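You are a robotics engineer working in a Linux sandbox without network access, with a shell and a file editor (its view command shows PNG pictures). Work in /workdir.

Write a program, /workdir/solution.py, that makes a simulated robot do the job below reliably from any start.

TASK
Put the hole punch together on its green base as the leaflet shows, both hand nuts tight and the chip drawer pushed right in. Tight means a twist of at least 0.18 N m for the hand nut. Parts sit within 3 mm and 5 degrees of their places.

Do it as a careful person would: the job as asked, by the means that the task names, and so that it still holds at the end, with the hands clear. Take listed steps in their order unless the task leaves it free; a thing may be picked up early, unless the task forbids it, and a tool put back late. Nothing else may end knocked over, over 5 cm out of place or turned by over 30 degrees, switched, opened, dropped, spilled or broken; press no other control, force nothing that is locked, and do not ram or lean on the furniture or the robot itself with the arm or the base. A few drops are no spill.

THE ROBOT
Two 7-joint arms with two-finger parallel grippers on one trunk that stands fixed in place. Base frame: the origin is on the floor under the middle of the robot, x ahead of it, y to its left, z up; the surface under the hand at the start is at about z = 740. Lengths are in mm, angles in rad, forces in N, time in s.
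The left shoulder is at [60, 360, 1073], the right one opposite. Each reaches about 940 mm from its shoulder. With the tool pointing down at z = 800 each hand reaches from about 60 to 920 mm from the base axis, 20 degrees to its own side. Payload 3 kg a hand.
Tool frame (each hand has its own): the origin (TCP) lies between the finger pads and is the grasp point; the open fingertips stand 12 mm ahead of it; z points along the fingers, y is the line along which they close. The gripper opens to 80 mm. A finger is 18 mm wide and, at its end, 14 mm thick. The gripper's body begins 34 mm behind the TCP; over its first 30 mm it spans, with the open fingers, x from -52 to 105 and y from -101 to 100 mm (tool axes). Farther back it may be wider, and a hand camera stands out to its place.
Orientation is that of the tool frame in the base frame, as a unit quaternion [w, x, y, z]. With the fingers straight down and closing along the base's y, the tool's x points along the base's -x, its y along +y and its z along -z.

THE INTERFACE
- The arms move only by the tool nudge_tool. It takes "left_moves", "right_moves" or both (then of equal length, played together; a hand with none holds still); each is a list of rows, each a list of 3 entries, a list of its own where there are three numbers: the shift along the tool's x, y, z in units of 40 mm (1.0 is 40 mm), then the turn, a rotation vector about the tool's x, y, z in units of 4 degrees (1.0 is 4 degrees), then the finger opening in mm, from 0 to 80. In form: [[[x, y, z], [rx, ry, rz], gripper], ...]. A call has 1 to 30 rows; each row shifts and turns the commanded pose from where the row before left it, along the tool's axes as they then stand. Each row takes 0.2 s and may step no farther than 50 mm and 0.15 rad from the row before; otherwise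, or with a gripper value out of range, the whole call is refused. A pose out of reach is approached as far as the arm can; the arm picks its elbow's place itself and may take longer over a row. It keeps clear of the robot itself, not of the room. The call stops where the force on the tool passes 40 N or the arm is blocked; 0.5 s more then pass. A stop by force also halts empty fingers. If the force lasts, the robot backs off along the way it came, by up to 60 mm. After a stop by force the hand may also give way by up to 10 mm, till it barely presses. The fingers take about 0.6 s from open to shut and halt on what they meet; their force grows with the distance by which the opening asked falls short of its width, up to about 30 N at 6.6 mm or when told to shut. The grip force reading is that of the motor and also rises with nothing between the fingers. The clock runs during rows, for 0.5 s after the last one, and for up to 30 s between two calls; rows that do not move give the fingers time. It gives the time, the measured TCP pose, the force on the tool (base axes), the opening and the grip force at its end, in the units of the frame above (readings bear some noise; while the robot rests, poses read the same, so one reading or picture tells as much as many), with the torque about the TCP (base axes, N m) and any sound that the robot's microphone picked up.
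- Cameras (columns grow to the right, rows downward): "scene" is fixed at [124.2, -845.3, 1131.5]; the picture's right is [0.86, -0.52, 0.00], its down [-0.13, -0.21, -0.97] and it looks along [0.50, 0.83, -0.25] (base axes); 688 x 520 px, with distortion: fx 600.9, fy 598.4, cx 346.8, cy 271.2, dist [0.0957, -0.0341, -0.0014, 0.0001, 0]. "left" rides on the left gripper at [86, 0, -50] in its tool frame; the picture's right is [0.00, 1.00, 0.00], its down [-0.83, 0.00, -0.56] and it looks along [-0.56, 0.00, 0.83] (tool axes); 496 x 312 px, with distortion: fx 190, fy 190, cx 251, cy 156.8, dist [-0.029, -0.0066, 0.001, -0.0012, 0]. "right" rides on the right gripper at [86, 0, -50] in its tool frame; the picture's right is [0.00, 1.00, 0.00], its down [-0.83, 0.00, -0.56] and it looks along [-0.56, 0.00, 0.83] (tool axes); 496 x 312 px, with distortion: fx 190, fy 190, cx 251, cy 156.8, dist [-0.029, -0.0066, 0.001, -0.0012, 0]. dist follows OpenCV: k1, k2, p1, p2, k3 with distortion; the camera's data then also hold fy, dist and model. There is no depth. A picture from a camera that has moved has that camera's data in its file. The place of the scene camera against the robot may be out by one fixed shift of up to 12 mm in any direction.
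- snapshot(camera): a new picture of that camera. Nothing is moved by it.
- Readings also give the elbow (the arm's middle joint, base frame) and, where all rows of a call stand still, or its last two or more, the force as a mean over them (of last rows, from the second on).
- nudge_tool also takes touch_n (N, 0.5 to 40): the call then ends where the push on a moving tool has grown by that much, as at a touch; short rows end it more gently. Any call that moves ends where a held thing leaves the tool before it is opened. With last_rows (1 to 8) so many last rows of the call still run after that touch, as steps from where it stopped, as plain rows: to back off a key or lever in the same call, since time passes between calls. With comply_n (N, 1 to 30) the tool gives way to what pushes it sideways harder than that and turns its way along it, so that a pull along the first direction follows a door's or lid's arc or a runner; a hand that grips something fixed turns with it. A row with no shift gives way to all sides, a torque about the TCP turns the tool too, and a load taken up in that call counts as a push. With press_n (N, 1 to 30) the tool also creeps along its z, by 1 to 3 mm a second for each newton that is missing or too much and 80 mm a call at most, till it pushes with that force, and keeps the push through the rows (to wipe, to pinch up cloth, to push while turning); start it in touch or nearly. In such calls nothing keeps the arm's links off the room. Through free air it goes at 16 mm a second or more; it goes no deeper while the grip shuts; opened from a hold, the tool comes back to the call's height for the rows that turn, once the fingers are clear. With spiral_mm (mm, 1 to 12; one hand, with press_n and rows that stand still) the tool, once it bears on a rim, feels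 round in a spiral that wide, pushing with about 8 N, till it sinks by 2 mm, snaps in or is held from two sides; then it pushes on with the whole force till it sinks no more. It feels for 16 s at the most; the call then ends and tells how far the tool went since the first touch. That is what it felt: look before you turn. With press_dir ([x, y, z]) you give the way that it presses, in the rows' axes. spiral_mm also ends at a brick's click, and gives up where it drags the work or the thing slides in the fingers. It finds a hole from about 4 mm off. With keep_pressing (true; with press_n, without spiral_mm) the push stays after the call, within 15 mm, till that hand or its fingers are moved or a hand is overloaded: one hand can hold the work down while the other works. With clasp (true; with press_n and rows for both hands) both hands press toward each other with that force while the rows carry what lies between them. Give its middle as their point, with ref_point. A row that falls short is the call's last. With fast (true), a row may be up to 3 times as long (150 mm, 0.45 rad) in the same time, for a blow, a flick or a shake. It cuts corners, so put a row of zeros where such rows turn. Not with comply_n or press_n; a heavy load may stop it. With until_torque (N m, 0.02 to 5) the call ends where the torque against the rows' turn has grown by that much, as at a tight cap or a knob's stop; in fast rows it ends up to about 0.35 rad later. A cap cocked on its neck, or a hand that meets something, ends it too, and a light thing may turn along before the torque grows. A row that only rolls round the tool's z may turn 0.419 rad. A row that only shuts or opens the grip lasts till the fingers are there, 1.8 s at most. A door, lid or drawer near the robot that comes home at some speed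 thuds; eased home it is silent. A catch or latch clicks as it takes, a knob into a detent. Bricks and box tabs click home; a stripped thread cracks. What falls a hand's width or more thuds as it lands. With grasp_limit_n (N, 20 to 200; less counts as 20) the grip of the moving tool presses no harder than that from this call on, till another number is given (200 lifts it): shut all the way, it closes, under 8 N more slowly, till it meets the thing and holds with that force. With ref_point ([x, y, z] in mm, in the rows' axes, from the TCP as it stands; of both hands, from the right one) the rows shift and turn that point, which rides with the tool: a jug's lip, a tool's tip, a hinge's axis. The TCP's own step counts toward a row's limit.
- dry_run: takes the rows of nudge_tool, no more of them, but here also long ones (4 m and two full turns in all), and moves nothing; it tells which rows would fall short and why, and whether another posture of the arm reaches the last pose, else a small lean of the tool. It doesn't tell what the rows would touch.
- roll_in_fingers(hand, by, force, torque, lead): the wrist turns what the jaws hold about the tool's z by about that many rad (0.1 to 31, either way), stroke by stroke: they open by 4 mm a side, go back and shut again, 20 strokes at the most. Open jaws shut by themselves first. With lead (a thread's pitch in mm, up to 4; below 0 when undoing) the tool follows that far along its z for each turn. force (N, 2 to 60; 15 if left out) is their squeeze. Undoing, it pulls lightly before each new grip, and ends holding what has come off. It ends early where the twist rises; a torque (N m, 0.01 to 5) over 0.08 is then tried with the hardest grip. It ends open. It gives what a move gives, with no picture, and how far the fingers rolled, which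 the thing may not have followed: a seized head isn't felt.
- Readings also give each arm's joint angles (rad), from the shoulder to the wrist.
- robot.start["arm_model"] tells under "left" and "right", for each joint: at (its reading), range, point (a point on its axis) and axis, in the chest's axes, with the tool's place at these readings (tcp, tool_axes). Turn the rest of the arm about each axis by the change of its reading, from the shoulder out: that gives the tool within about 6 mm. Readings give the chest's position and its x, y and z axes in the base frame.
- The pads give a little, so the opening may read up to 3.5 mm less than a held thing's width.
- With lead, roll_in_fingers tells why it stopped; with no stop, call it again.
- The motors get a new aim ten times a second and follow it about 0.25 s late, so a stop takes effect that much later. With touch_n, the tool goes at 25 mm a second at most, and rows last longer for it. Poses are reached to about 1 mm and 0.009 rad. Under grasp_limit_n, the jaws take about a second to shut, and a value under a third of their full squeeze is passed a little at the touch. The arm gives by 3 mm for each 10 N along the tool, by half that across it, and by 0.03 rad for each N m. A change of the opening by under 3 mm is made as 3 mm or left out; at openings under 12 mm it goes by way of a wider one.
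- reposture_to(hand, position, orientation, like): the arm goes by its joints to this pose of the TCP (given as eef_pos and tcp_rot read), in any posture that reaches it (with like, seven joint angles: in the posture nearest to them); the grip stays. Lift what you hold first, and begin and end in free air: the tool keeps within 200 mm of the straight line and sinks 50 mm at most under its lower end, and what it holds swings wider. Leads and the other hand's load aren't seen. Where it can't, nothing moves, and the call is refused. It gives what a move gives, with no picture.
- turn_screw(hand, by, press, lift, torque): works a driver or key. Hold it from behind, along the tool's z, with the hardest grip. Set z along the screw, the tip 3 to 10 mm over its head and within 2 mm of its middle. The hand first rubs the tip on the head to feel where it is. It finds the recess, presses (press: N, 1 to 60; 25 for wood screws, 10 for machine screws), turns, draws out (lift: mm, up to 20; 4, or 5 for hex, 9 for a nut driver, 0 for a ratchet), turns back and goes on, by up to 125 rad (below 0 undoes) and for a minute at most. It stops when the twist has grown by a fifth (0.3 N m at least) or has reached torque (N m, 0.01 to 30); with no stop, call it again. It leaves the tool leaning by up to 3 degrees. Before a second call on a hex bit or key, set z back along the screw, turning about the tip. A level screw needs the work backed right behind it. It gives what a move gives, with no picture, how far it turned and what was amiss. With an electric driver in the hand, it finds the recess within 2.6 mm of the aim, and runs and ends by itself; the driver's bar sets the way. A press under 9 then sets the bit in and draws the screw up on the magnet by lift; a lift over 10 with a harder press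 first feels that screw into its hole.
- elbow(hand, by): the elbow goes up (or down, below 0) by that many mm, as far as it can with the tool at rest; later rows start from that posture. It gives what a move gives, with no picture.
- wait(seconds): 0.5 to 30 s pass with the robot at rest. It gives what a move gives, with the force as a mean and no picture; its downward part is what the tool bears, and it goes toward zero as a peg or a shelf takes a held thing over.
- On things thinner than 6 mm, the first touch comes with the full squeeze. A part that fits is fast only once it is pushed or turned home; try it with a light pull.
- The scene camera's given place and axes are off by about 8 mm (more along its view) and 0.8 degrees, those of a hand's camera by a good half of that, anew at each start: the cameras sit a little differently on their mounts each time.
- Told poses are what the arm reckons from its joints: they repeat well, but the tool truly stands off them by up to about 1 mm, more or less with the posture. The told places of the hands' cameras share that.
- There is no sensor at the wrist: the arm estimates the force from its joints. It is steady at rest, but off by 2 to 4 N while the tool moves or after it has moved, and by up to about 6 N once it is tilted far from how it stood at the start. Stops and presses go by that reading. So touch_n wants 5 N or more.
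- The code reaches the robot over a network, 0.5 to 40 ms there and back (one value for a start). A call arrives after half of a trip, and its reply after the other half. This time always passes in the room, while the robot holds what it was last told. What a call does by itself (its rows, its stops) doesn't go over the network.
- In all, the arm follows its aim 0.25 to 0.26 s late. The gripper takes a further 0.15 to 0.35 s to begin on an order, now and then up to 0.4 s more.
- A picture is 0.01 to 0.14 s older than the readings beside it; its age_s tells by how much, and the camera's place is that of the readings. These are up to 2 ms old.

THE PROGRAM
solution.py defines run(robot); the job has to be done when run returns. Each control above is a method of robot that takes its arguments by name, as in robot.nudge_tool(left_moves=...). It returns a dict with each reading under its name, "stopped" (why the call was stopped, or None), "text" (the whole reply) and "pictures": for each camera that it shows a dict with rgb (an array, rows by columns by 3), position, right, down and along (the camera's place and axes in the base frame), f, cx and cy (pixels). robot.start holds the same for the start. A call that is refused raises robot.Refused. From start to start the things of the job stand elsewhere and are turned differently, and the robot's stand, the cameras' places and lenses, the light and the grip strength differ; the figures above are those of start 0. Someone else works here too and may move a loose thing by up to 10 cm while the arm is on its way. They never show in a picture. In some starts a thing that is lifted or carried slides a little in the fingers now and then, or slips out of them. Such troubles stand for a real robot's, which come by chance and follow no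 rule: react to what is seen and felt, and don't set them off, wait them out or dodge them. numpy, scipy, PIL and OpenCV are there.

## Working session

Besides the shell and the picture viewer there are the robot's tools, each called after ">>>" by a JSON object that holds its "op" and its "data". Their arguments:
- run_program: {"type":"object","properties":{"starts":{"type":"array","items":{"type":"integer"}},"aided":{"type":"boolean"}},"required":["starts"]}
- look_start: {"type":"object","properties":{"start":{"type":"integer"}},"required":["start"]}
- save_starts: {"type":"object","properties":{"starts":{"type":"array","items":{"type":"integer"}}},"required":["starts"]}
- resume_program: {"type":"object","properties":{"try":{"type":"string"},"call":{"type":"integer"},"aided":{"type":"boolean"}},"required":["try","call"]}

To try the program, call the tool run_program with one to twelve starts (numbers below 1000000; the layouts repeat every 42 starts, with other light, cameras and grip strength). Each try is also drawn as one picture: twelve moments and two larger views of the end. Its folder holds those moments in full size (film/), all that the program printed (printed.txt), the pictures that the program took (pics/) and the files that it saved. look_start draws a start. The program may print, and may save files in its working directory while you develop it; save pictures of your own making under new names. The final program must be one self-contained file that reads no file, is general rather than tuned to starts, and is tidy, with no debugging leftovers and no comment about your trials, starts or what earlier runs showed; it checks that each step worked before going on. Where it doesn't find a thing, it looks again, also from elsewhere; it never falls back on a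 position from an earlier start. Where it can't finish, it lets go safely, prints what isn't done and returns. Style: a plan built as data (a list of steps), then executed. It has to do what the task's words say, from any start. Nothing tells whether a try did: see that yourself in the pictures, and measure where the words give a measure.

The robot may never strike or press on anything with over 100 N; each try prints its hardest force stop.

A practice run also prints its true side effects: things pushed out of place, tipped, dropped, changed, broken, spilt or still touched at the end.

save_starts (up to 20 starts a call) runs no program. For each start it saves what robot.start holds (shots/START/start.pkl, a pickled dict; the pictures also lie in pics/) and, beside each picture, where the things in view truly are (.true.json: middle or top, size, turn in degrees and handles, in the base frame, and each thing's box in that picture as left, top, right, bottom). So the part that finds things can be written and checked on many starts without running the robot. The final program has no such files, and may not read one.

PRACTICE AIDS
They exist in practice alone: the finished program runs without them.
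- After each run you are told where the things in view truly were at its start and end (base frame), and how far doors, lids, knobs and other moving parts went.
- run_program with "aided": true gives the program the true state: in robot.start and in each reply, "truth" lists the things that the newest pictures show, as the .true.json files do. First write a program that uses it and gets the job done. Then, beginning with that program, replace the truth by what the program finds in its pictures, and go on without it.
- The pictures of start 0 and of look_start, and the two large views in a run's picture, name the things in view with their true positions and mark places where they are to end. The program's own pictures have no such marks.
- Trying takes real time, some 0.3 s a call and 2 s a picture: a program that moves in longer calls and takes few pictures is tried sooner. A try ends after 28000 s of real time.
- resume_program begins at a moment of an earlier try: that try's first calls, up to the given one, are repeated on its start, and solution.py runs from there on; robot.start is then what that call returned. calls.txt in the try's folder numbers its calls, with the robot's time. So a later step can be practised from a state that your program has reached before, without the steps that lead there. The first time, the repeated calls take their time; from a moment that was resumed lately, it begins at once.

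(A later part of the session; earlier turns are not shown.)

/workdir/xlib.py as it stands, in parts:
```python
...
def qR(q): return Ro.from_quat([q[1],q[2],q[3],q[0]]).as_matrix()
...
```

```bash
cd /workdir; ls runs/005_start0 runs/005_start0/pics | head -30; head -70 runs/005_start0/printed.txt | cut -c1-260; head -5 runs/005_start0/calls.txt
cat > mont.py <<'E'
import sys,pickle,numpy as np,cv2
def mont(ims,cols,s,out,rot=False):
    ims=[cv2.resize(np.ascontiguousarray(i[::-1,::-1] if rot else i),None,fx=s,fy=s,interpolation=cv2.INTER_CUBIC) for i in ims]
    h=max(i.shape[0] for i in ims); w=max(i.shape[1] for i in ims)
    W=np.zeros((h*((len(ims)+cols-1)//cols),w*cols,3),np.uint8)
    for k,i in enumerate(ims): W[h*(k//cols):h*(k//cols)+i.shape[0],w*(k%cols):w*(k%cols)+i.shape[1]]=i
    cv2.imwrite(out,W[...,::-1])
if __name__=='__main__':
    L=pickle.load(open(sys.argv[1],'rb')); idx=eval(sys.argv[2])
    mont([L[i]['rgb'] for i in idx],int(sys.argv[3]),float(sys.argv[4]),sys.argv[5],len(sys.argv)>6)
E
python3 mont.py runs/005_start0/log.pkl '[2,3,5,7]' 2 2 v/a.png; python3 mont.py runs/005_start0/log.pkl '[9,10,12,13]' 2 2 v/b.png r
```

```text
runs/005_start0:
calls.txt
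film
film.png
log.pkl
pics
printed.txt
solution.py

runs/005_start0/pics:
000_left.json
000_left.png
000_right.json
000_right.png
000_scene.json
000_scene.png
003_right.json
003_right.png
004_scene.json
004_scene.png
006_right.json
006_right.png
008_right.json
008_right.png
011_right.json
011_right.png
013_right.json
013_right.png
015_right.json
015_right.png
dict_keys(['stopped', 'text', 'time', 'left_eef_pos', 'left_tcp_rot', 'left_wrist_force', 'left_ft_torque', 'left_width', 'left_grip_force', 'left_joint angles', 'left_elbow', 'right_eef_pos', 'right_tcp_rot', 'right_wrist_force', 'right_ft_torque', 'right_wid
left to [ 500.  350. 1050.] err [-0.3  0.1 -0.1] [-0.11  0.    0.  ] F [-3.0, -1.9, 0.5] w 80.0 t 1.3 real 0.7 None []
time: 1.3
left_eef_pos: [499.7, 350.1, 1049.9]
left_tcp_rot: [0.0, 0.0, 1.0, -0.001]
left_wrist_force: [-3.0, -1.9, 0.5]
left_ft_torque: [0.38, -0.15, 0.04]
left_width: 80.0
left_grip_force: 0.1
left_joint angles: [0.044, -0.298, -0.021, 2.452, -0.005, 0.988, 0.028]
left_elbow: [45.9, 362.0, 1398.9]
right_eef_pos: [521.1, -198.5, 1090.3]
right_tcp_rot: [-0.001, 0.0, 1.0, 0.0]
right_wrist_force: [1.0, 0.1, 0.0]
right_ft_torque: [0.04, 0.08, 0.07]
right_width: 80.0
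right_grip_force: 0.1
right_joint angles: [0.215, -0.192, 0.115, 2.234, 0.024, 1.1, 0.318]
right_elbow: [78.0, -346.0, 1399.0]
left joints allow a turn about the tool's z of: [3.84, -2.094]
chest position: [-0.0, 0.2, 1073.2]
chest axes: [[1.0, 0.0001, 0.0], [-0.0001, 1.0, -0.0001], [0.0, 0.0001, 1.0]]
dict_keys(['stopped', 'text', 'time', 'left_eef_pos', 'left_tcp_rot', 'left_wrist_force', 'left_ft_torque', 'left_width', 'left_grip_force', 'left_joint angles', 'left_elbow', 'right_eef_pos', 'right_tcp_rot', 'right_wrist_force', 'right_ft_torque', 'right_wid
right to [597.1  40.  967.8] err [ 0.5 -0.1 -0.2] [-0.11  0.11  0.  ] F [1.7, -0.3, 0.5] w 80.0 t 3.6 real 1.1 None []
taken dict_keys(['stopped', 'text', 'taken', 'truth', 'pictures'])
right to [689.47  40.   906.73] err [-3.77  0.    2.57] [ 0.25 -1.    0.07] F [1.1, 0.3, 0.4] w 80.0 t 5.0 real 0.8 None []
right to [675.26  36.02 888.07] err [0.04 0.08 0.13] [-0.31 -0.22 -0.04] F [-0.9, 0.6, 0.6] w 80.0 t 7.0 real 0.9 None []
right to [675.26  43.98 888.07] err [-0.16 -0.08  0.63] [ 0.06  0.11 -0.03] F [0.8, -0.1, -0.6] w 80.0 t 9.7 real 1.3 None []
right to [722.37  40.   880.38] err [-26.27   0.7    3.32] [ -4.55 -12.26 -21.19] F [1.1, -0.1, 1.1] w 80.0 t 11.1 real 0.8 None []
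right to [633.8   40.   878.83] err [0.   0.   0.87] [0.09 0.13 0.24] F [0.3, 0.2, 0.1] w 80.0 t 13.1 real 1.0 None []
right to [680.    25.59 906.29] err [-0.5  -0.89  0.01] [ 0.1  -0.14  0.26] F [0.2, 0.2, 0.7] w 80.0 t 16.2 real 1.6 None []
right to [597.1  40.  967.8] err [ 0.4  1.5 -0.1] [-0.11  0.11 -0.34] F [1.4, -1.2, 0.4] w 80.0 t 19.4 real 1.4 None []
right to [798.61  30.   928.27] err [-0.71 -0.2  -0.37] [ 0.   -0.07  0.  ] F [0.9, 0.6, -0.6] w 80.0 t 21.2 real 0.9 None []
right to [818.61 110.   978.27] err [ -6.91 -25.2  -16.17] [0.   0.18 0.  ] F [1.5, -0.1, -0.9] w 80.0 t 22.6 real 0.8 None []
right to [818.61 -60.   978.27] err [0.89 0.1  0.43] [0.   0.04 0.  ] F [1.9, -0.1, 0.4] w 80.0 t 24.6 real 1.0 None []
right to [778.61 110.   898.27] err [-1.21  0.5  -0.27] [-0.14  0.04  0.09] F [0.9, 0.8, 0.3] w 80.0 t 26.3 real 0.8 None []
right to [778.61 -60.   898.27] err [ 0.69 -0.1  -0.07] [0.   0.04 0.  ] F [0.9, -1.3, -0.4] w 80.0 t 28.0 real 0.8 None []
right to [597.1  40.  967.8] err [ 0.2 -0.3  0.4] [ 0.23  0.   -0.23] F [1.0, 1.2, 0.8] w 80.0 t 29.9 real 0.9 None []
right to [ 674.4  -130.    867.35] err [ 0.7   0.1  -0.55] [-0.07 -0.19  0.25] F [1.0, -0.4, 1.6] w 80.0 t 31.8 real 1.0 None []
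right to [ 656.9  -135.36  868.07] err [-0.    0.36  0.13] [ 0.05 -0.16  0.14] F [0.8, -0.7, -0.2] w 80.0 t 34.1 real 1.2 None []
right to [562.8   89.   838.29] err [ 1.    0.4  -0.19] [-0.17  0.15 -0.32] F [-0.2, -0.6, 1.3] w 80.0 t 36.5 real 1.1 None []
right to [537.68  79.88 840.42] err [-0.28 -0.68  0.28] [ 0.29 -0.22  0.21] F [0.8, -0.6, 0.9] w 80.0 t 39.4 real 2.2 None []
right to [536.73 -40.   813.91] err [-0.03  0.4   0.49] [-0.11  0.04  0.02] F [1.7, -0.8, 0.9] w 80.0 t 42.1 real 1.3 None []
right to [ 818.34 -329.    842.98] err [-30.14  27.9   -3.58] [-0.09  0.15  0.13] F [1.1, 0.2, 1.9] w 80.0 t 44.8 real 1.5 None []
right to [ 789.14 -340.75  843.68] err [-0.14  0.05 -0.38] [-0.16 -0.2  -0.2 ] F [1.0, -1.1, -1.3] w 80.0 t 47.1 real 1.2 None []
right to [ 500. -250. 1000.] err [ 0.  -1.1  1.1] [0.23 0.11 0.  ] F [1.7, -0.7, 0.4] w 80.0 t 49.4 real 1.2 None []
left to [697.58 255.   865.65] err [-0.68 -0.1  -0.25] [-0.11  0.07  0.02] F [-1.6, 0.3, 1.9] w 80.0 t 51.7 real 1.1 None []
left to [679.61 236.83 847.98] err [ 0.49  0.07 -0.08] [0.16 0.12 0.11] F [1.0, -0.6, 1.6] w 80.0 t 54.2 real 1.3 None []
left to [678.58 386.   885.65] err [ 0.02 -0.1  -0.05] [-0.22  0.07  0.05] F [0.3, -2.5, 0.6] w 80.0 t 56.8 real 1.3 None []
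left to [636.9  406.38 885.2 ] err [-0.2   0.82  0.7 ] [ 0.31 -0.15 -0.41] F [-1.6, -1.7, 0.7] w 80.0 t 58.9 real 1.0 None []
left to [550.  60. 950.] err [ 1.5 -0.6 -0.8] [ 0.   -0.16  0.32] F [0.5, 0.2, 1.1] w 80.0 t 61.2 real 1.1 None []
right to [ 550. -250. 1000.] err [0.2 0.1 0.1] [-0.03 -0.38  0.28] F [1.1, -0.5, 1.1] w 80.0 t 64.3 real 1.5 None []
left to [550.  60. 950.] err [ 0.3 -0.3  0.4] [-0.11  0.11  0.  ] F [-1.6, 1.1, 0.0] w 80.0 t 67.3 real 1.4 None []
1 1.3 s nudge_tool
2 3.6 s nudge_tool
3 3.6 s snapshot
4 3.6 s snapshot
5 5.0 s nudge_tool
```

View /workdir/v/a.png

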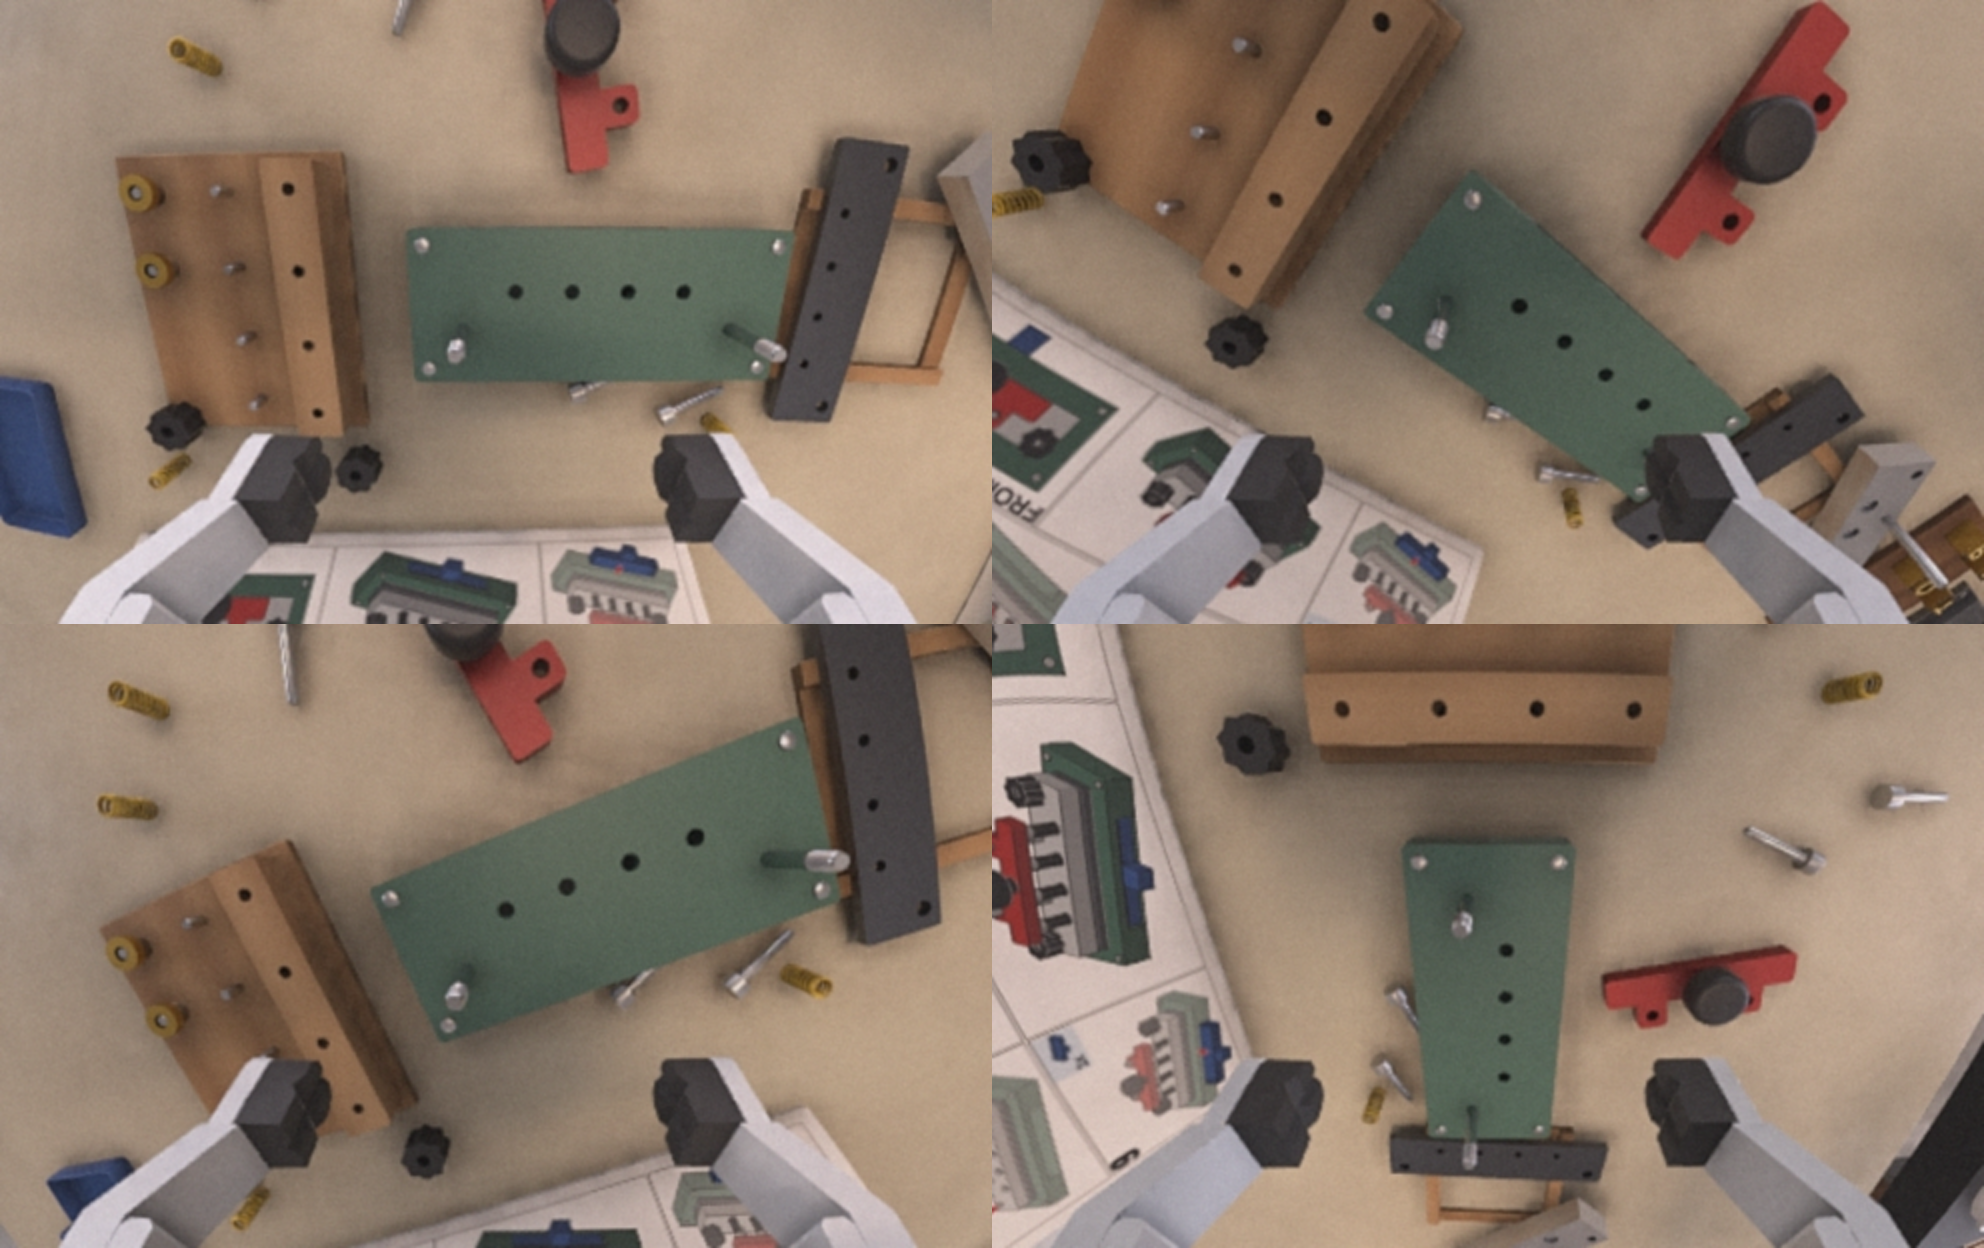

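View /workdir/v/b.png

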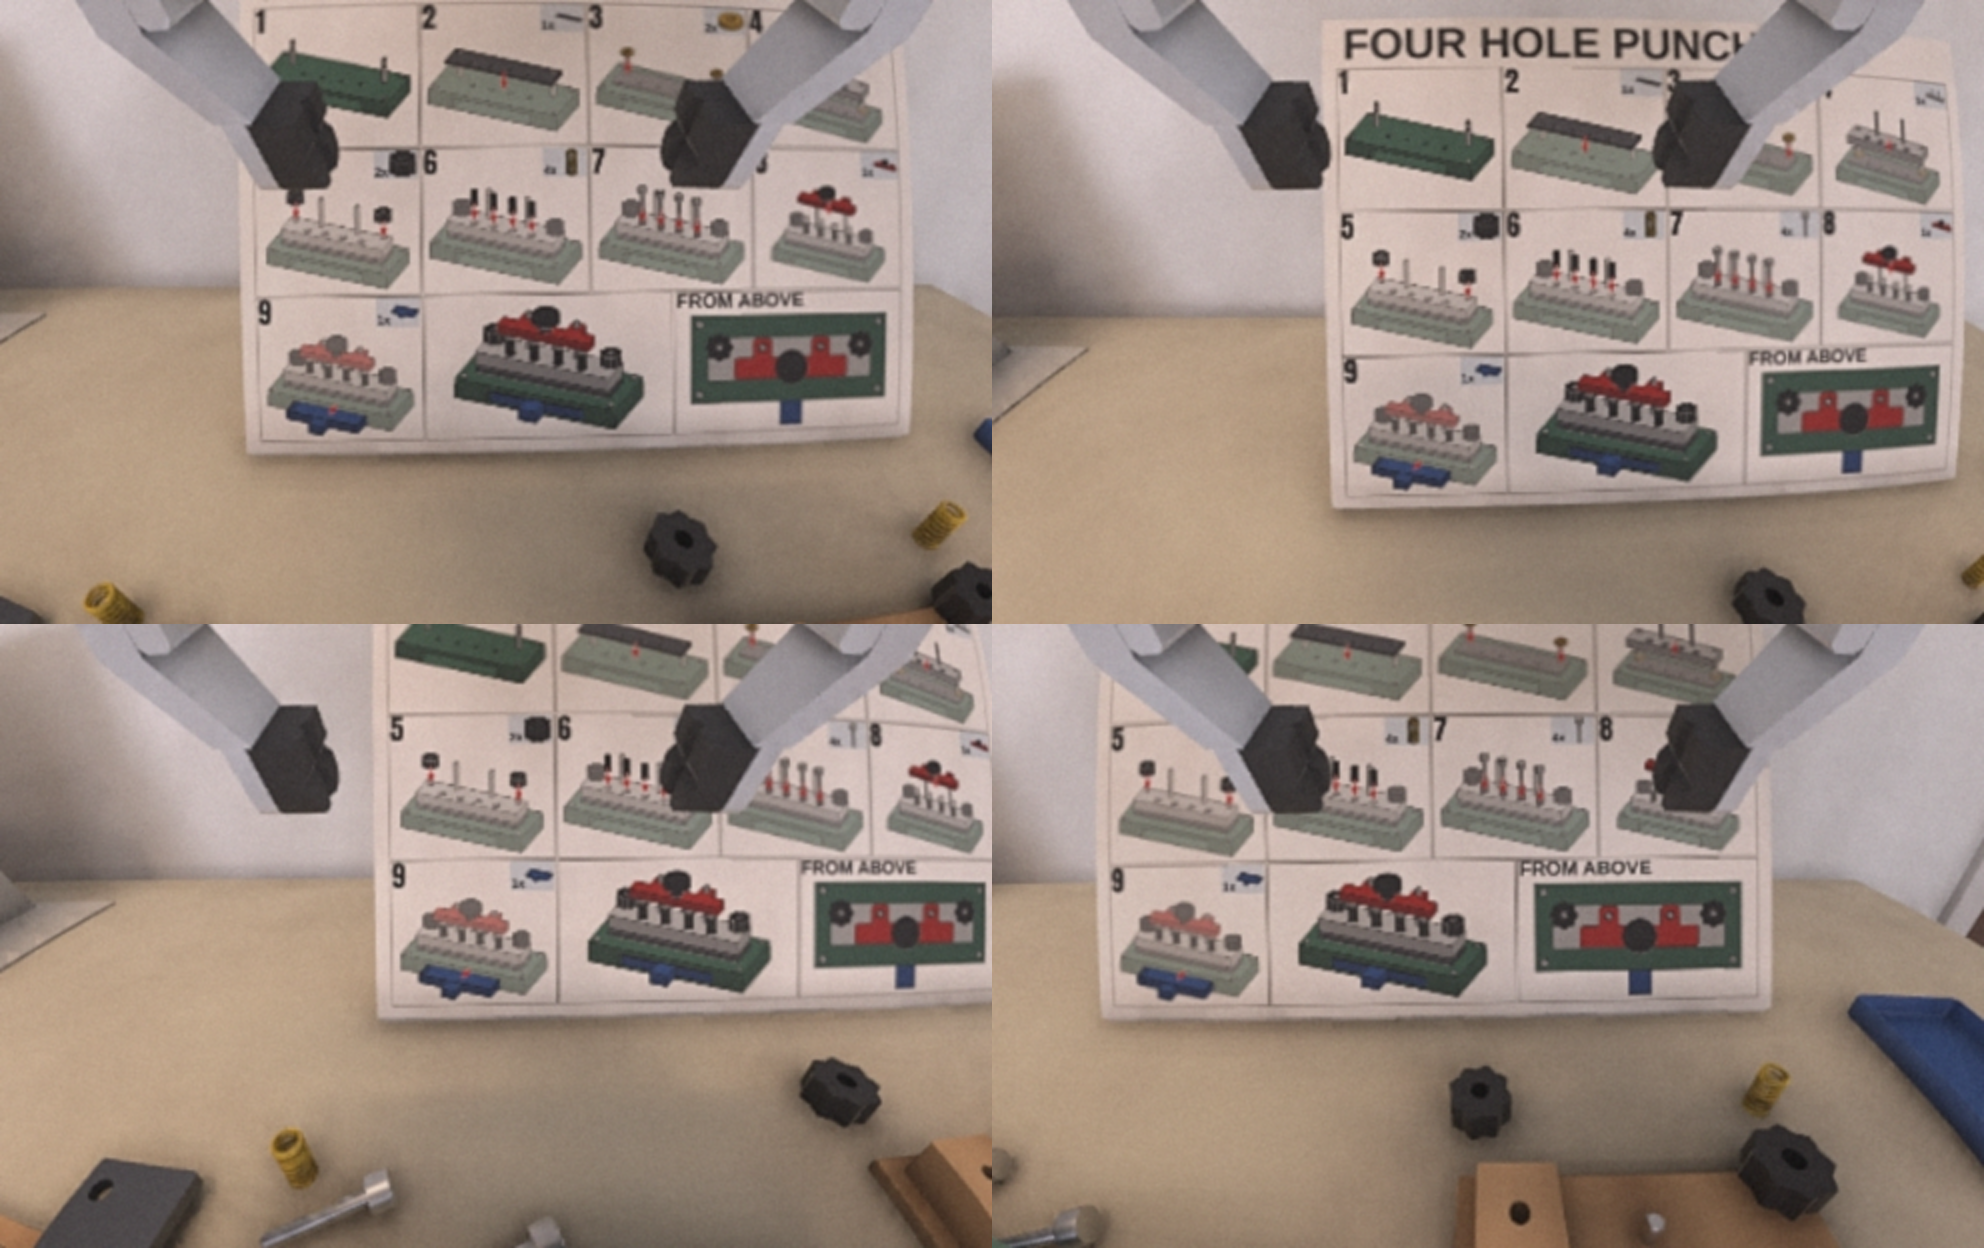

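```bash
cd /workdir; python3 mont.py runs/005_start0/log.pkl '[15,16,17,18,19,21]' 3 1.35 v/a.png; python3 mont.py runs/005_start0/log.pkl '[22,23,24,25,26,28]' 3 1.35 v/b.png;  python3 mont.py runs/005_start0/log.pkl '[27,29]' 2 1.4 v/c.png
```

```text
(no output)
```

View /workdir/v/a.png

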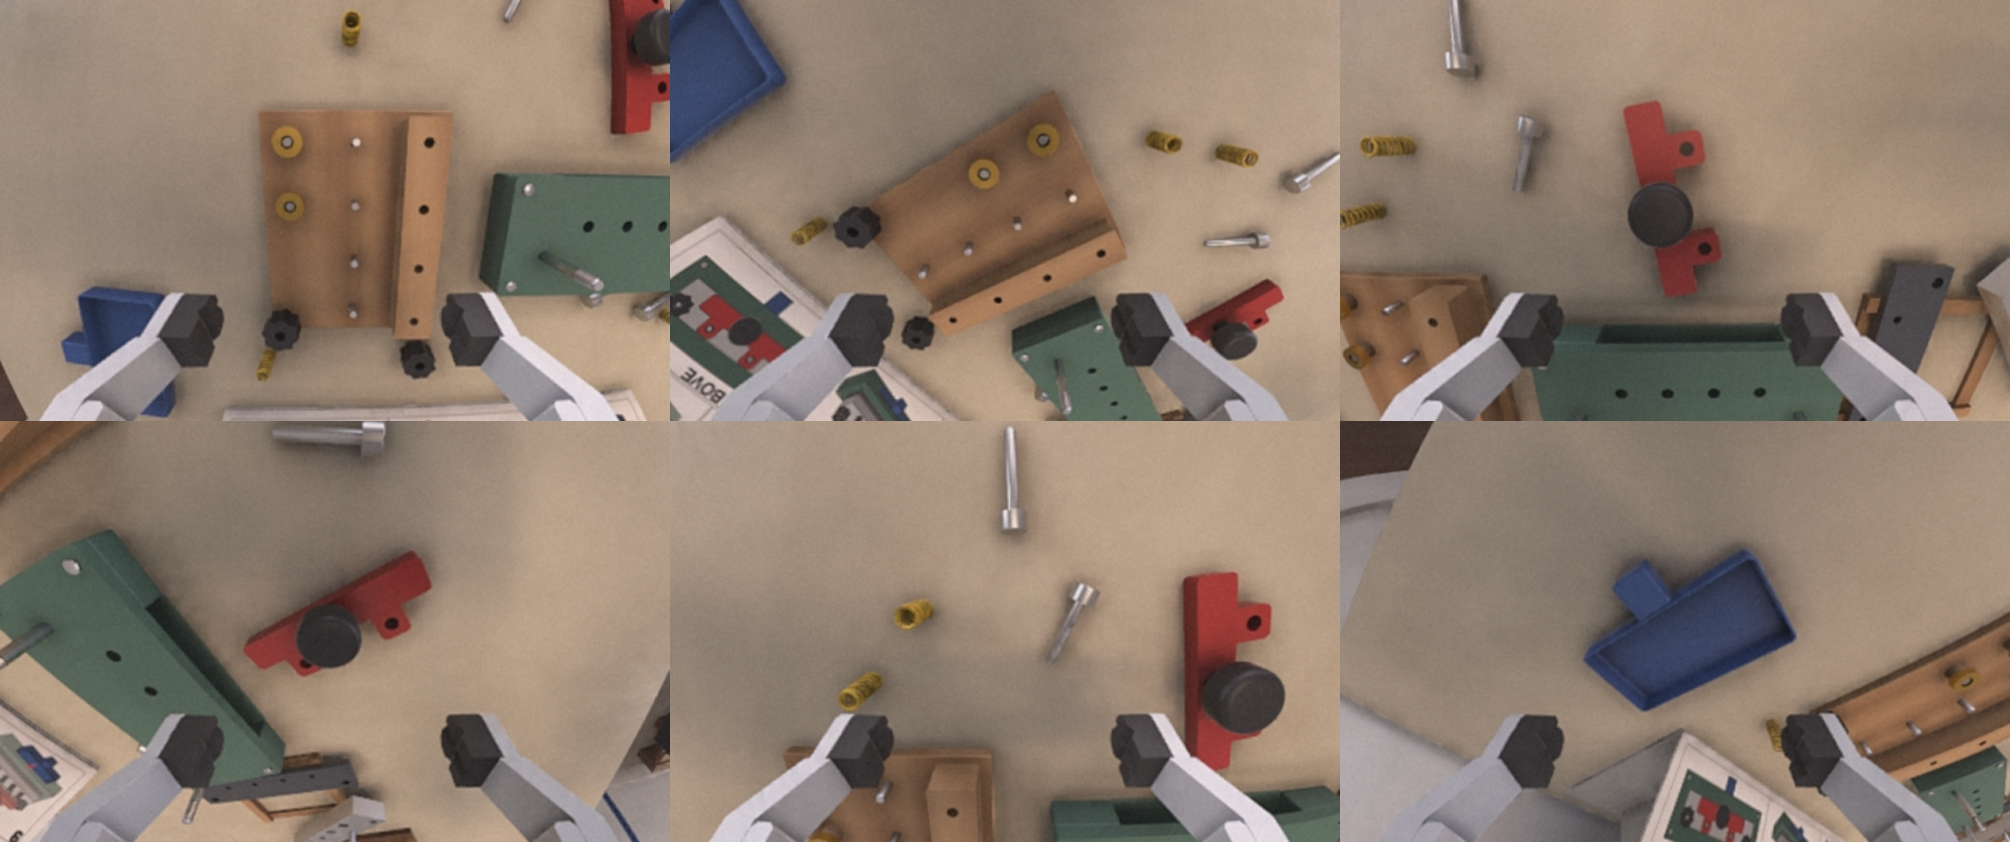

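View /workdir/v/b.png

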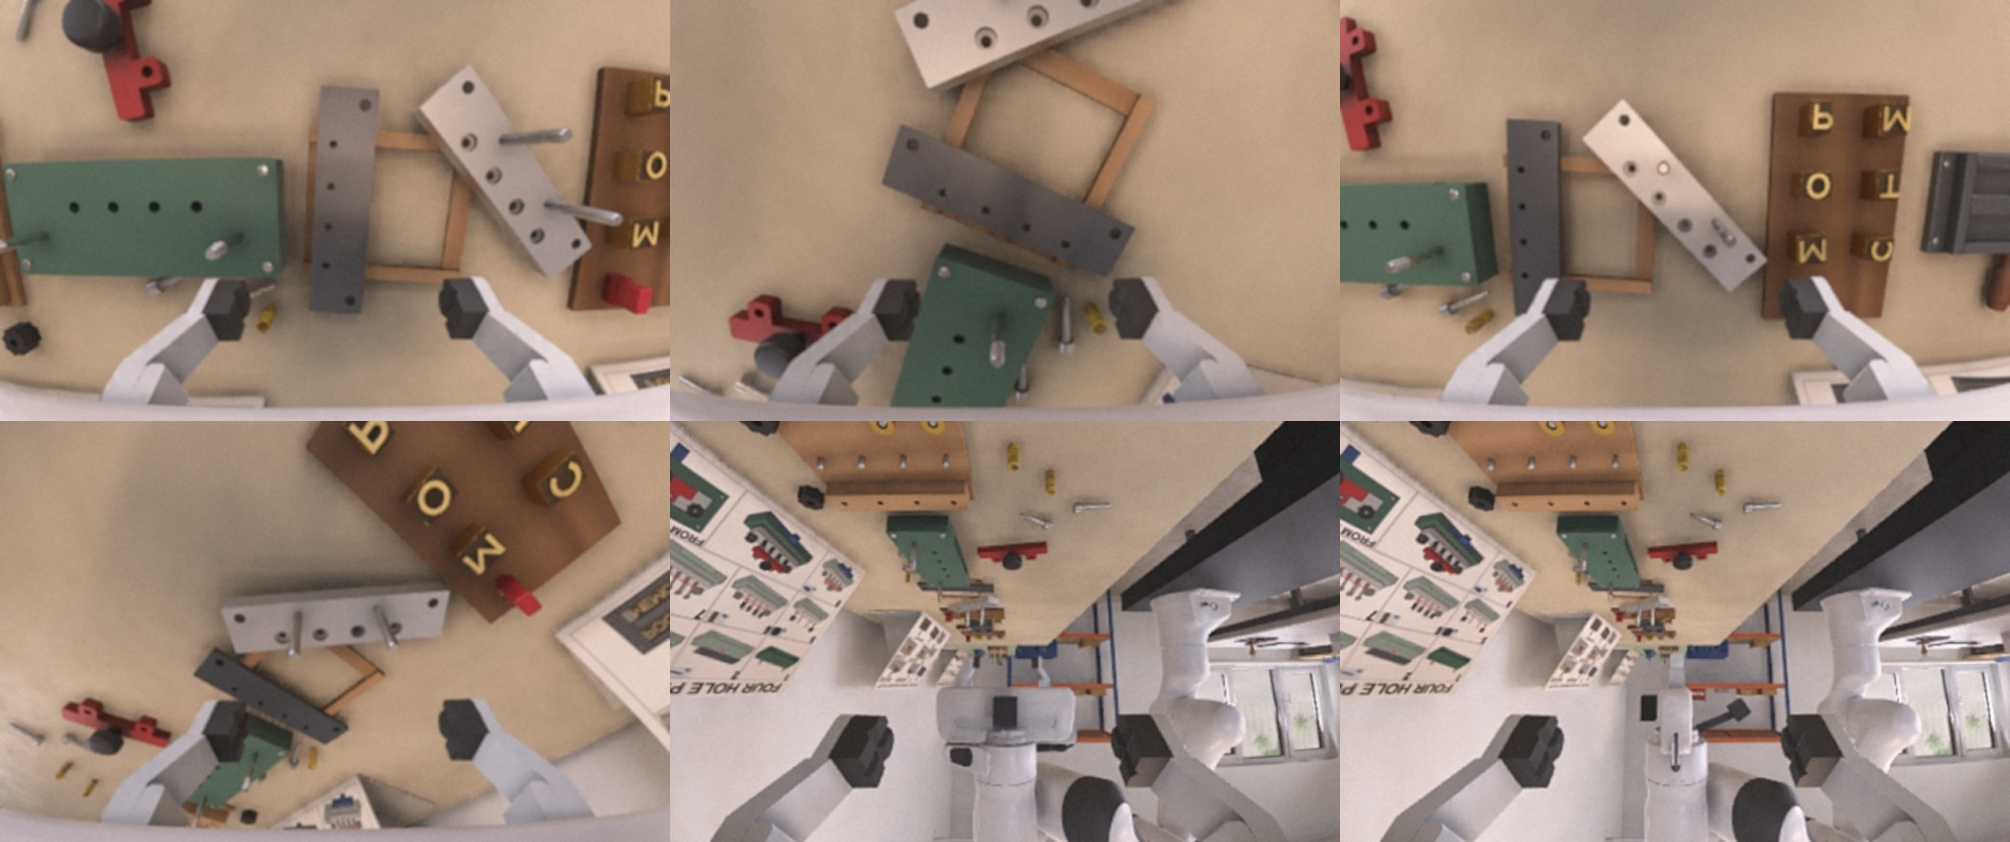

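View /workdir/v/c.png

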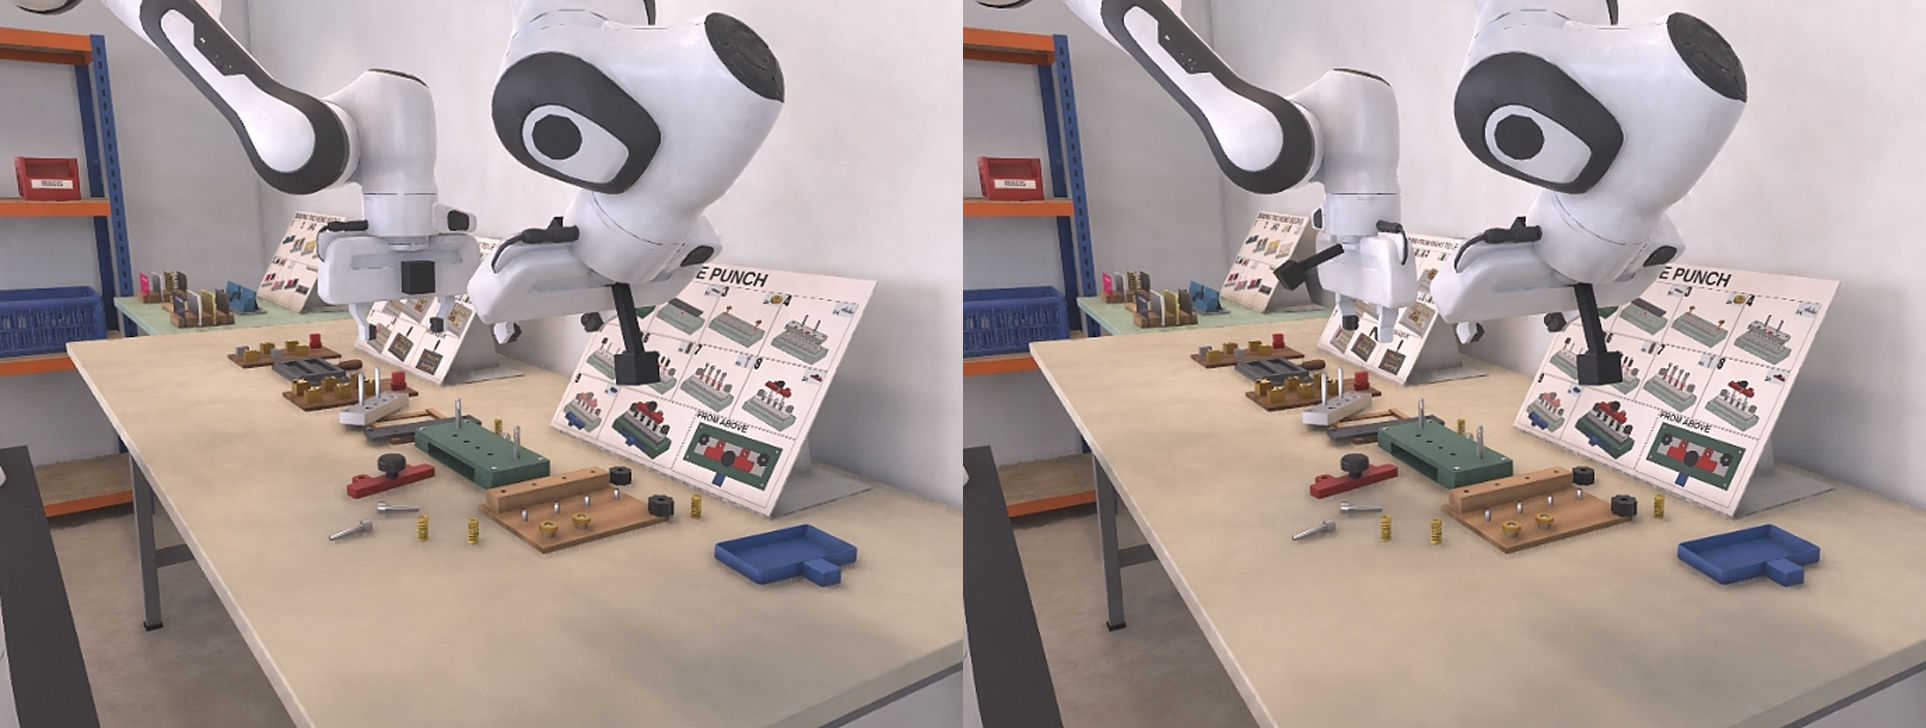

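```bash
cd /workdir; cat > ba.py <<'E'
import pickle,numpy as np,cv2
from xlib import *
from scipy.optimize import least_squares
L=pickle.load(open('runs/005_start0/log.pkl','rb'))
for i,p in enumerate(L):
    if p['cam']=='scene': continue
    h=p['cam']; R=qR(p['read'][h+'_tcp_rot']); t=np.array(p['read'][h+'_eef_pos'])
    C=np.c_[p['right'],p['down'],p['along']]
    print(i,h,R.T@(p['position']-t),np.degrees(Ro.from_matrix(R.T@C).as_rotvec()),p['age_s'])
print([t for t in L[2]['read']['truth']][:2] if isinstance(L[2]['read']['truth'],list) else L[2]['read']['truth'])
names=set()
for p in L:
    for t in p['read']['truth']:
        if t['name'] not in names: names.add(t['name']); print(t)
E
python3 ba.py
```

```text
0 right [ 85.9    0.4  -50.13] [-27.02 -26.83  87.04] 0.024
2 right [ 85.85   0.31 -50.29] [-26.97 -26.73  86.94] 0.041
3 right [ 86.08   0.11 -50.28] [-26.89 -26.83  86.99] 0.032
4 right [ 86.04   0.32 -49.95] [-26.98 -26.74  87.02] 0.034
5 right [ 86.11   0.49 -50.37] [-26.91 -26.79  87.01] 0.041
6 right [ 86.3    0.25 -50.03] [-26.93 -26.81  87.07] 0.045
7 right [ 85.79   0.08 -50.1 ] [-26.8  -26.98  87.06] 0.036
8 right [ 86.01   0.48 -50.23] [-26.93 -26.79  87.  ] 0.049
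9 right [ 86.04   0.6  -49.96] [-26.92 -26.68  87.11] 0.02
10 right [ 85.87   0.5  -50.41] [-26.9  -26.77  87.13] 0.027
11 right [ 86.22   0.7  -49.84] [-27.03 -26.81  87.1 ] 0.028
12 right [ 86.     0.53 -49.84] [-27.02 -26.83  87.17] 0.018
13 right [ 86.32   0.4  -50.1 ] [-27.04 -26.79  87.06] 0.045
14 right [ 86.2    0.25 -49.7 ] [-26.98 -26.77  86.96] 0.049
15 right [ 85.7    0.87 -50.55] [-26.9  -26.82  87.03] 0.03
16 right [ 85.62  -0.01 -50.36] [-26.89 -26.82  87.04] 0.042
17 right [ 86.04   0.42 -50.13] [-26.98 -26.79  86.99] 0.041
18 right [ 85.45  -0.13 -50.22] [-26.83 -26.81  86.98] 0.024
19 right [ 85.82   0.27 -50.56] [-26.93 -26.7   87.  ] 0.037
20 right [ 86.01   0.62 -50.36] [-26.94 -26.74  87.01] 0.019
21 right [ 85.56  -0.14 -50.21] [-26.94 -26.83  86.98] 0.031
22 left [ 85.95  -0.74 -50.87] [-26.95 -26.78  86.95] 0.044
23 left [ 85.68   0.24 -50.96] [-26.85 -26.65  86.99] 0.024
24 left [ 85.99  -0.27 -51.19] [-26.95 -26.82  87.02] 0.036
25 left [ 85.54  -0.08 -50.68] [-26.93 -26.66  86.99] 0.047
26 right [ 86.15  -0.26 -49.74] [-26.89 -27.    86.97] 0.02
28 right [ 86.29  -0.42 -49.74] [-26.9  -26.93  86.97] 0.05
[{'name': 'die plate', 'centre': [673.0, 255.0, 751.0], 'size': [180.0, 44.0, 6.0], 'yaw': -4.0, 'tilt': 0, 'foot_top_z': [748.0, 754.0]}, {'name': 'guide block', 'centre': [654.0, 386.0, 781.0], 'size': [180.0, 44.0, 70.0], 'yaw': 42.0, 'tilt': 4, 'foot_top_z': [740.0, 822.0]}]
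{'name': 'die plate', 'centre': [673.0, 255.0, 751.0], 'size': [180.0, 44.0, 6.0], 'yaw': -4.0, 'tilt': 0, 'foot_top_z': [748.0, 754.0]}
{'name': 'guide block', 'centre': [654.0, 386.0, 781.0], 'size': [180.0, 44.0, 70.0], 'yaw': 42.0, 'tilt': 4, 'foot_top_z': [740.0, 822.0]}
{'name': 'brass spacer', 'centre': [614.0, -161.0, 758.0], 'size': [20.0, 20.0, 5.0], 'yaw': -90.0, 'tilt': 0, 'foot_top_z': [756.0, 761.0]}
{'name': 'return spring', 'centre': [501.0, -85.0, 753.0], 'size': [12.0, 12.0, 26.0], 'yaw': 124.0, 'tilt': 0, 'foot_top_z': [740.0, 766.0]}
{'name': 'punch pin', 'centre': [510.0, -4.0, 745.0], 'size': [14.0, 14.0, 49.0], 'yaw': -114.0, 'tilt': 84, 'foot_top_z': [734.0, 756.0]}
{'name': 'press bar', 'centre': [541.0, 89.0, 759.0], 'size': [124.0, 49.0, 38.0], 'yaw': 10.0, 'tilt': 0, 'foot_top_z': [740.0, 778.0]}
{'name': 'chip drawer', 'centre': [799.0, -329.0, 748.0], 'size': [128.0, 94.0, 16.0], 'yaw': -6.0, 'tilt': 0, 'foot_top_z': [740.0, 756.0]}
{'name': 'hand nut', 'centre': [763.0, -173.0, 756.0], 'size': [30.0, 29.0, 16.0], 'yaw': -101.0, 'tilt': 0, 'foot_top_z': [748.0, 764.0]}
{'name': 'parts board', 'centre': [680.0, -115.0, 754.0], 'size': [136.0, 176.0, 28.0], 'yaw': -90.0, 'tilt': 0, 'foot_top_z': [740.0, 768.0]}
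{'name': 'leaflet', 'centre': [958.0, -26.0, 873.0], 'size': [420.0, 193.0, 265.0], 'yaw': -89.0, 'tilt': 0, 'foot_top_z': [740.0, 1005.0]}
{'name': 'brass letter', 'centre': [638.0, 495.0, 760.0], 'size': [22.0, 25.0, 23.0], 'yaw': 2.0, 'tilt': 0, 'foot_top_z': [748.0, 771.0]}
```

```bash
cd /workdir; cat > ba.py <<'E'
import pickle,numpy as np,cv2
from xlib import *
from scipy.optimize import least_squares
L=pickle.load(open('runs/005_start0/log.pkl','rb'))
K0=np.array([190,190,251,156.8,-0.029,-0.0066,0.001,-0.0012])
def cam(p,e):
    C=np.c_[p['right'],p['down'],p['along']]; u,_,v=np.linalg.svd(C); C=u@v
    return p['position']+C@e[:3], C@Ro.from_rotvec(e[3:6]).as_matrix()
def proj(p,e,K,P):
    c,C=cam(p,e); q=(np.atleast_2d(P)-c)@C; x=q[:,0]/q[:,2]; y=q[:,1]/q[:,2]; r=x*x+y*y
    k=1+K[4]*r+K[5]*r*r
    return np.c_[K[0]*(x*k+2*K[6]*x*y+K[7]*(r+2*x*x))+K[2],K[1]*(y*k+K[6]*(r+2*y*y)+2*K[7]*x*y)+K[3]],q[:,2],r
def ray(p,e,K,uv):
    c,C=cam(p,e); n=cv2.undistortPoints(np.array([[uv]],float),np.array([[K[0],0,K[2]],[0,K[1],K[3]],[0,0,1]]),K[4:8])[0,0]
    return c,C@np.r_[n,1]
def back(p,e,K,uv,z):
    c,d=ray(p,e,K,uv); return c+d*(z-c[2])/d[2]
def blob(p,uv,r,sign):
    g=p['rgb'].astype(np.float32).mean(2); 
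    for it in range(4):
        n=int(r*2+2); x0,y0=int(round(uv[0])),int(round(uv[1]))
        if x0<n or y0<n or x0>=496-n or y0>=312-n: return None
        w=g[y0-n:y0+n+1,x0-n:x0+n+1]*sign; yy,xx=np.mgrid[y0-n:y0+n+1,x0-n:x0+n+1]; d=np.hypot(xx-uv[0],yy-uv[1])
        ring=w[(d>r*1.5+.5)&(d<r*2+2)]; bg=np.median(ring); pk=w[d<r*1.5+1].max()
        if pk-bg<12: return None
        m=np.clip((w-bg)/(pk-bg)-.25,0,.35)*(d<r*1.5+1); uv=np.array([(m*xx).sum(),(m*yy).sum()])/m.sum()
    if np.percentile(ring,90)-np.percentile(ring,10)>.5*(pk-bg): return None
    return uv
if __name__=='__main__':
  pts=[((515,292),768,3.5,-1),((572,292),768,3.5,-1),((628,292),768,3.5,-1),((683,292),768,3.5,-1),((421,245),769,4,1),((778,246),769,4,1),((429,369),769,4,1),((757,367),769,4,1),((288,189),768,3,-1),((298,271),768,3,-1),((308,345),768,3,-1),((317,413),768,3,-1),((845,213),754,3,-1),((831,266),754,3,-1),((817,317),754,3,-1),((804,364),754,3,-1),((891,163),754,4,-1),((822,406),754,4,-1)]
  E={'right':np.zeros(6),'left':np.zeros(6)}; K=K0.copy()
  P=np.array([back(L[2],E['right'],K,np.array(u)/2-.25,z) for u,z,_,_ in pts])
  views=[i for i,p in enumerate(L) if p['cam']=='right' and i<22]
  def solve(obs,freeK):
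    def un(x): return {'right':x[:6],'left':x[6:12]},(K0+x[12:20] if freeK else K0),x[20:].reshape(-1,3)
    def f(x):
        e,k,Q=un(x); r=[]
        for i in set(o[0] for o in obs):
            o=[o for o in obs if o[0]==i]; r.append((proj(L[i],e[L[i]['cam']],k,Q[[a[1] for a in o]])[0]-[a[2] for a in o]).ravel())
        return np.r_[np.concatenate(r),x[:20]*1e-3]
    s=least_squares(f,np.r_[E['right'],E['left'],np.zeros(8),P.ravel()],loss='soft_l1',f_scale=.4,x_scale='jac'); r=s.fun[:-20]
    print(len(obs),'rms',np.sqrt(np.mean(r**2)),'med',np.median(abs(r))); return un(s.x)
  for it in range(7):
    if it==3:
        o=[(22,j,np.array(u)/1.35) for j,u in ((0,(74,207)),(1,(113,207)),(2,(154,207)),(3,(196,207)),(5,(263,170)),(7,(268,267)),(16,(365,104)),(17,(350,300)))]
        s=least_squares(lambda e:np.r_[(proj(L[22],e,K,P[[a[1] for a in o]])[0]-[a[2] for a in o]).ravel(),e[:3]*.1,e[3:]*50],np.zeros(6)); E['left']=s.x
        views+=[22,23,24,25]
    obs=[]
    for i in views:
        uv,z,rr=proj(L[i],E[L[i]['cam']],K,P)
        for j in range(len(P)):
            if z[j]<0 or rr[j]>2.5: continue
            b=blob(L[i],uv[j],pts[j][2]*190/z[j]*(1.6 if it==0 else 1),pts[j][3])
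            if b is not None and np.linalg.norm(b-uv[j])<(8 if it in(0,1,3,4) else 2): obs.append((i,j,b))
    E,K,P=solve(obs,False)
    print(E['right']*[1,1,1,57.3,57.3,57.3],E['left']*[1,1,1,57.3,57.3,57.3])
  print(P); pickle.dump((E,K,P),open('ba0.pkl','wb'))
  for i in views:
    o=[o for o in obs if o[0]==i]
    if o: r=proj(L[i],E[L[i]['cam']],K,P[[a[1] for a in o]])[0]-[a[2] for a in o]; print(i,len(o),np.median(r,0),r.std(0))
  E,K,P=solve(obs,True); np.set_printoptions(precision=4); print(E,K); np.set_printoptions(precision=2);print(P[:8])
E
python3 ba.py
```

```text
139 rms 0.4446830623218965 med 0.09294299074920787
[2.84 3.72 9.61 0.21 0.07 0.21] [-0. -0. -0. -0.  0. -0.]
154 rms 0.2080872299323974 med 0.10175323631017363
[2.73 3.68 9.43 0.19 0.1  0.21] [ 0.  0.  0.  0.  0. -0.]
154 rms 0.2075680719995197 med 0.10171988453771519
[2.73 3.68 9.43 0.19 0.1  0.21] [ 0. -0.  0. -0. -0. -0.]
156 rms 0.3174393839791769 med 0.09992043332252365
[2.75 3.67 9.45 0.19 0.09 0.21] [  0.    -0.     0.   -15.4   -1.02  24.64]
158 rms 0.3150945018707929 med 0.09877178683908028
[2.75 3.67 9.45 0.19 0.09 0.21] [ -6.61 -14.6   24.57 -18.47  -1.94  20.23]
157 rms 0.2060879452446252 med 0.0994904003344459
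[2.73 3.68 9.43 0.19 0.1  0.21] [ -6.72 -14.61  24.55 -18.47  -1.91  20.25]
157 rms 0.20557552319044312 med 0.09948043989514588
[2.73 3.68 9.43 0.19 0.1  0.21] [ -6.72 -14.61  24.55 -18.47  -1.91  20.25]
[[    670.28      51.85     767.36]
 [    670.36      83.88     767.3 ]
 [    670.43     115.79     767.22]
 [    670.59     147.97     766.89]
 [    643.61       1.14     768.05]
 [    643.73     197.64     768.47]
 [    716.07       0.96     768.39]
 [    714.47     195.62     771.24]
 [    614.26     -68.89     767.1 ]
 [    658.23     -68.9      767.2 ]
 [    702.06     -69.03     767.31]
 [    746.04     -69.07     767.46]
 [    625.35     248.9      752.92]
 [    657.26     246.53     753.07]
 [    689.18     244.25     753.18]
 [    721.32     242.52     752.75]
 [  80417.24  188994.63  116891.33]
 [  11373.61 -332078.84  180799.84]]
0 14 [0.08 0.02] [0.18 0.1 ]
2 16 [0.11 0.03] [0.17 0.13]
3 12 [ 0.11 -0.09] [0.24 0.11]
4 11 [-0.06 -0.  ] [0.11 0.1 ]
5 16 [-0.03 -0.05] [0.14 0.23]
6 13 [0.1  0.06] [0.12 0.26]
7 13 [-0.01  0.12] [0.1  0.12]
8 14 [-0.05  0.06] [0.22 0.08]
13 1 [-1.02 -0.25] [0. 0.]
14 14 [0.04 0.1 ] [0.14 0.09]
15 8 [-0.14 -0.2 ] [0.21 0.21]
16 8 [-0.17 -0.09] [0.15 0.24]
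17 6 [-0.11  0.18] [0.18 0.14]
18 6 [ 0.   -0.22] [0.21 0.35]
19 1 [ 0.17 -0.03] [0. 0.]
21 1 [ 0.04 -0.2 ] [0. 0.]
22 1 [-0. -0.] [0. 0.]
24 1 [0. 0.] [0. 0.]
25 1 [-0. -0.] [0. 0.]
157 rms 0.1961315550697904 med 0.08759042166157371
{'right': array([2.5642, 3.5686, 9.14  , 0.0039, 0.0006, 0.0038]), 'left': array([ -5.96  , -14.6323,  24.4472,  -0.3204,  -0.0383,   0.3514])} [190.2504 190.2433 250.658  156.5299  -0.0287  -0.0067   0.0013  -0.0014]
[[670.37  51.84 767.29]
 [670.41  83.87 767.29]
 [670.49 115.79 767.2 ]
 [670.64 147.97 766.89]
 [643.65   1.12 768.17]
 [643.81 197.65 768.51]
 [716.14   0.94 768.36]
 [714.53 195.6  771.2 ]]
```

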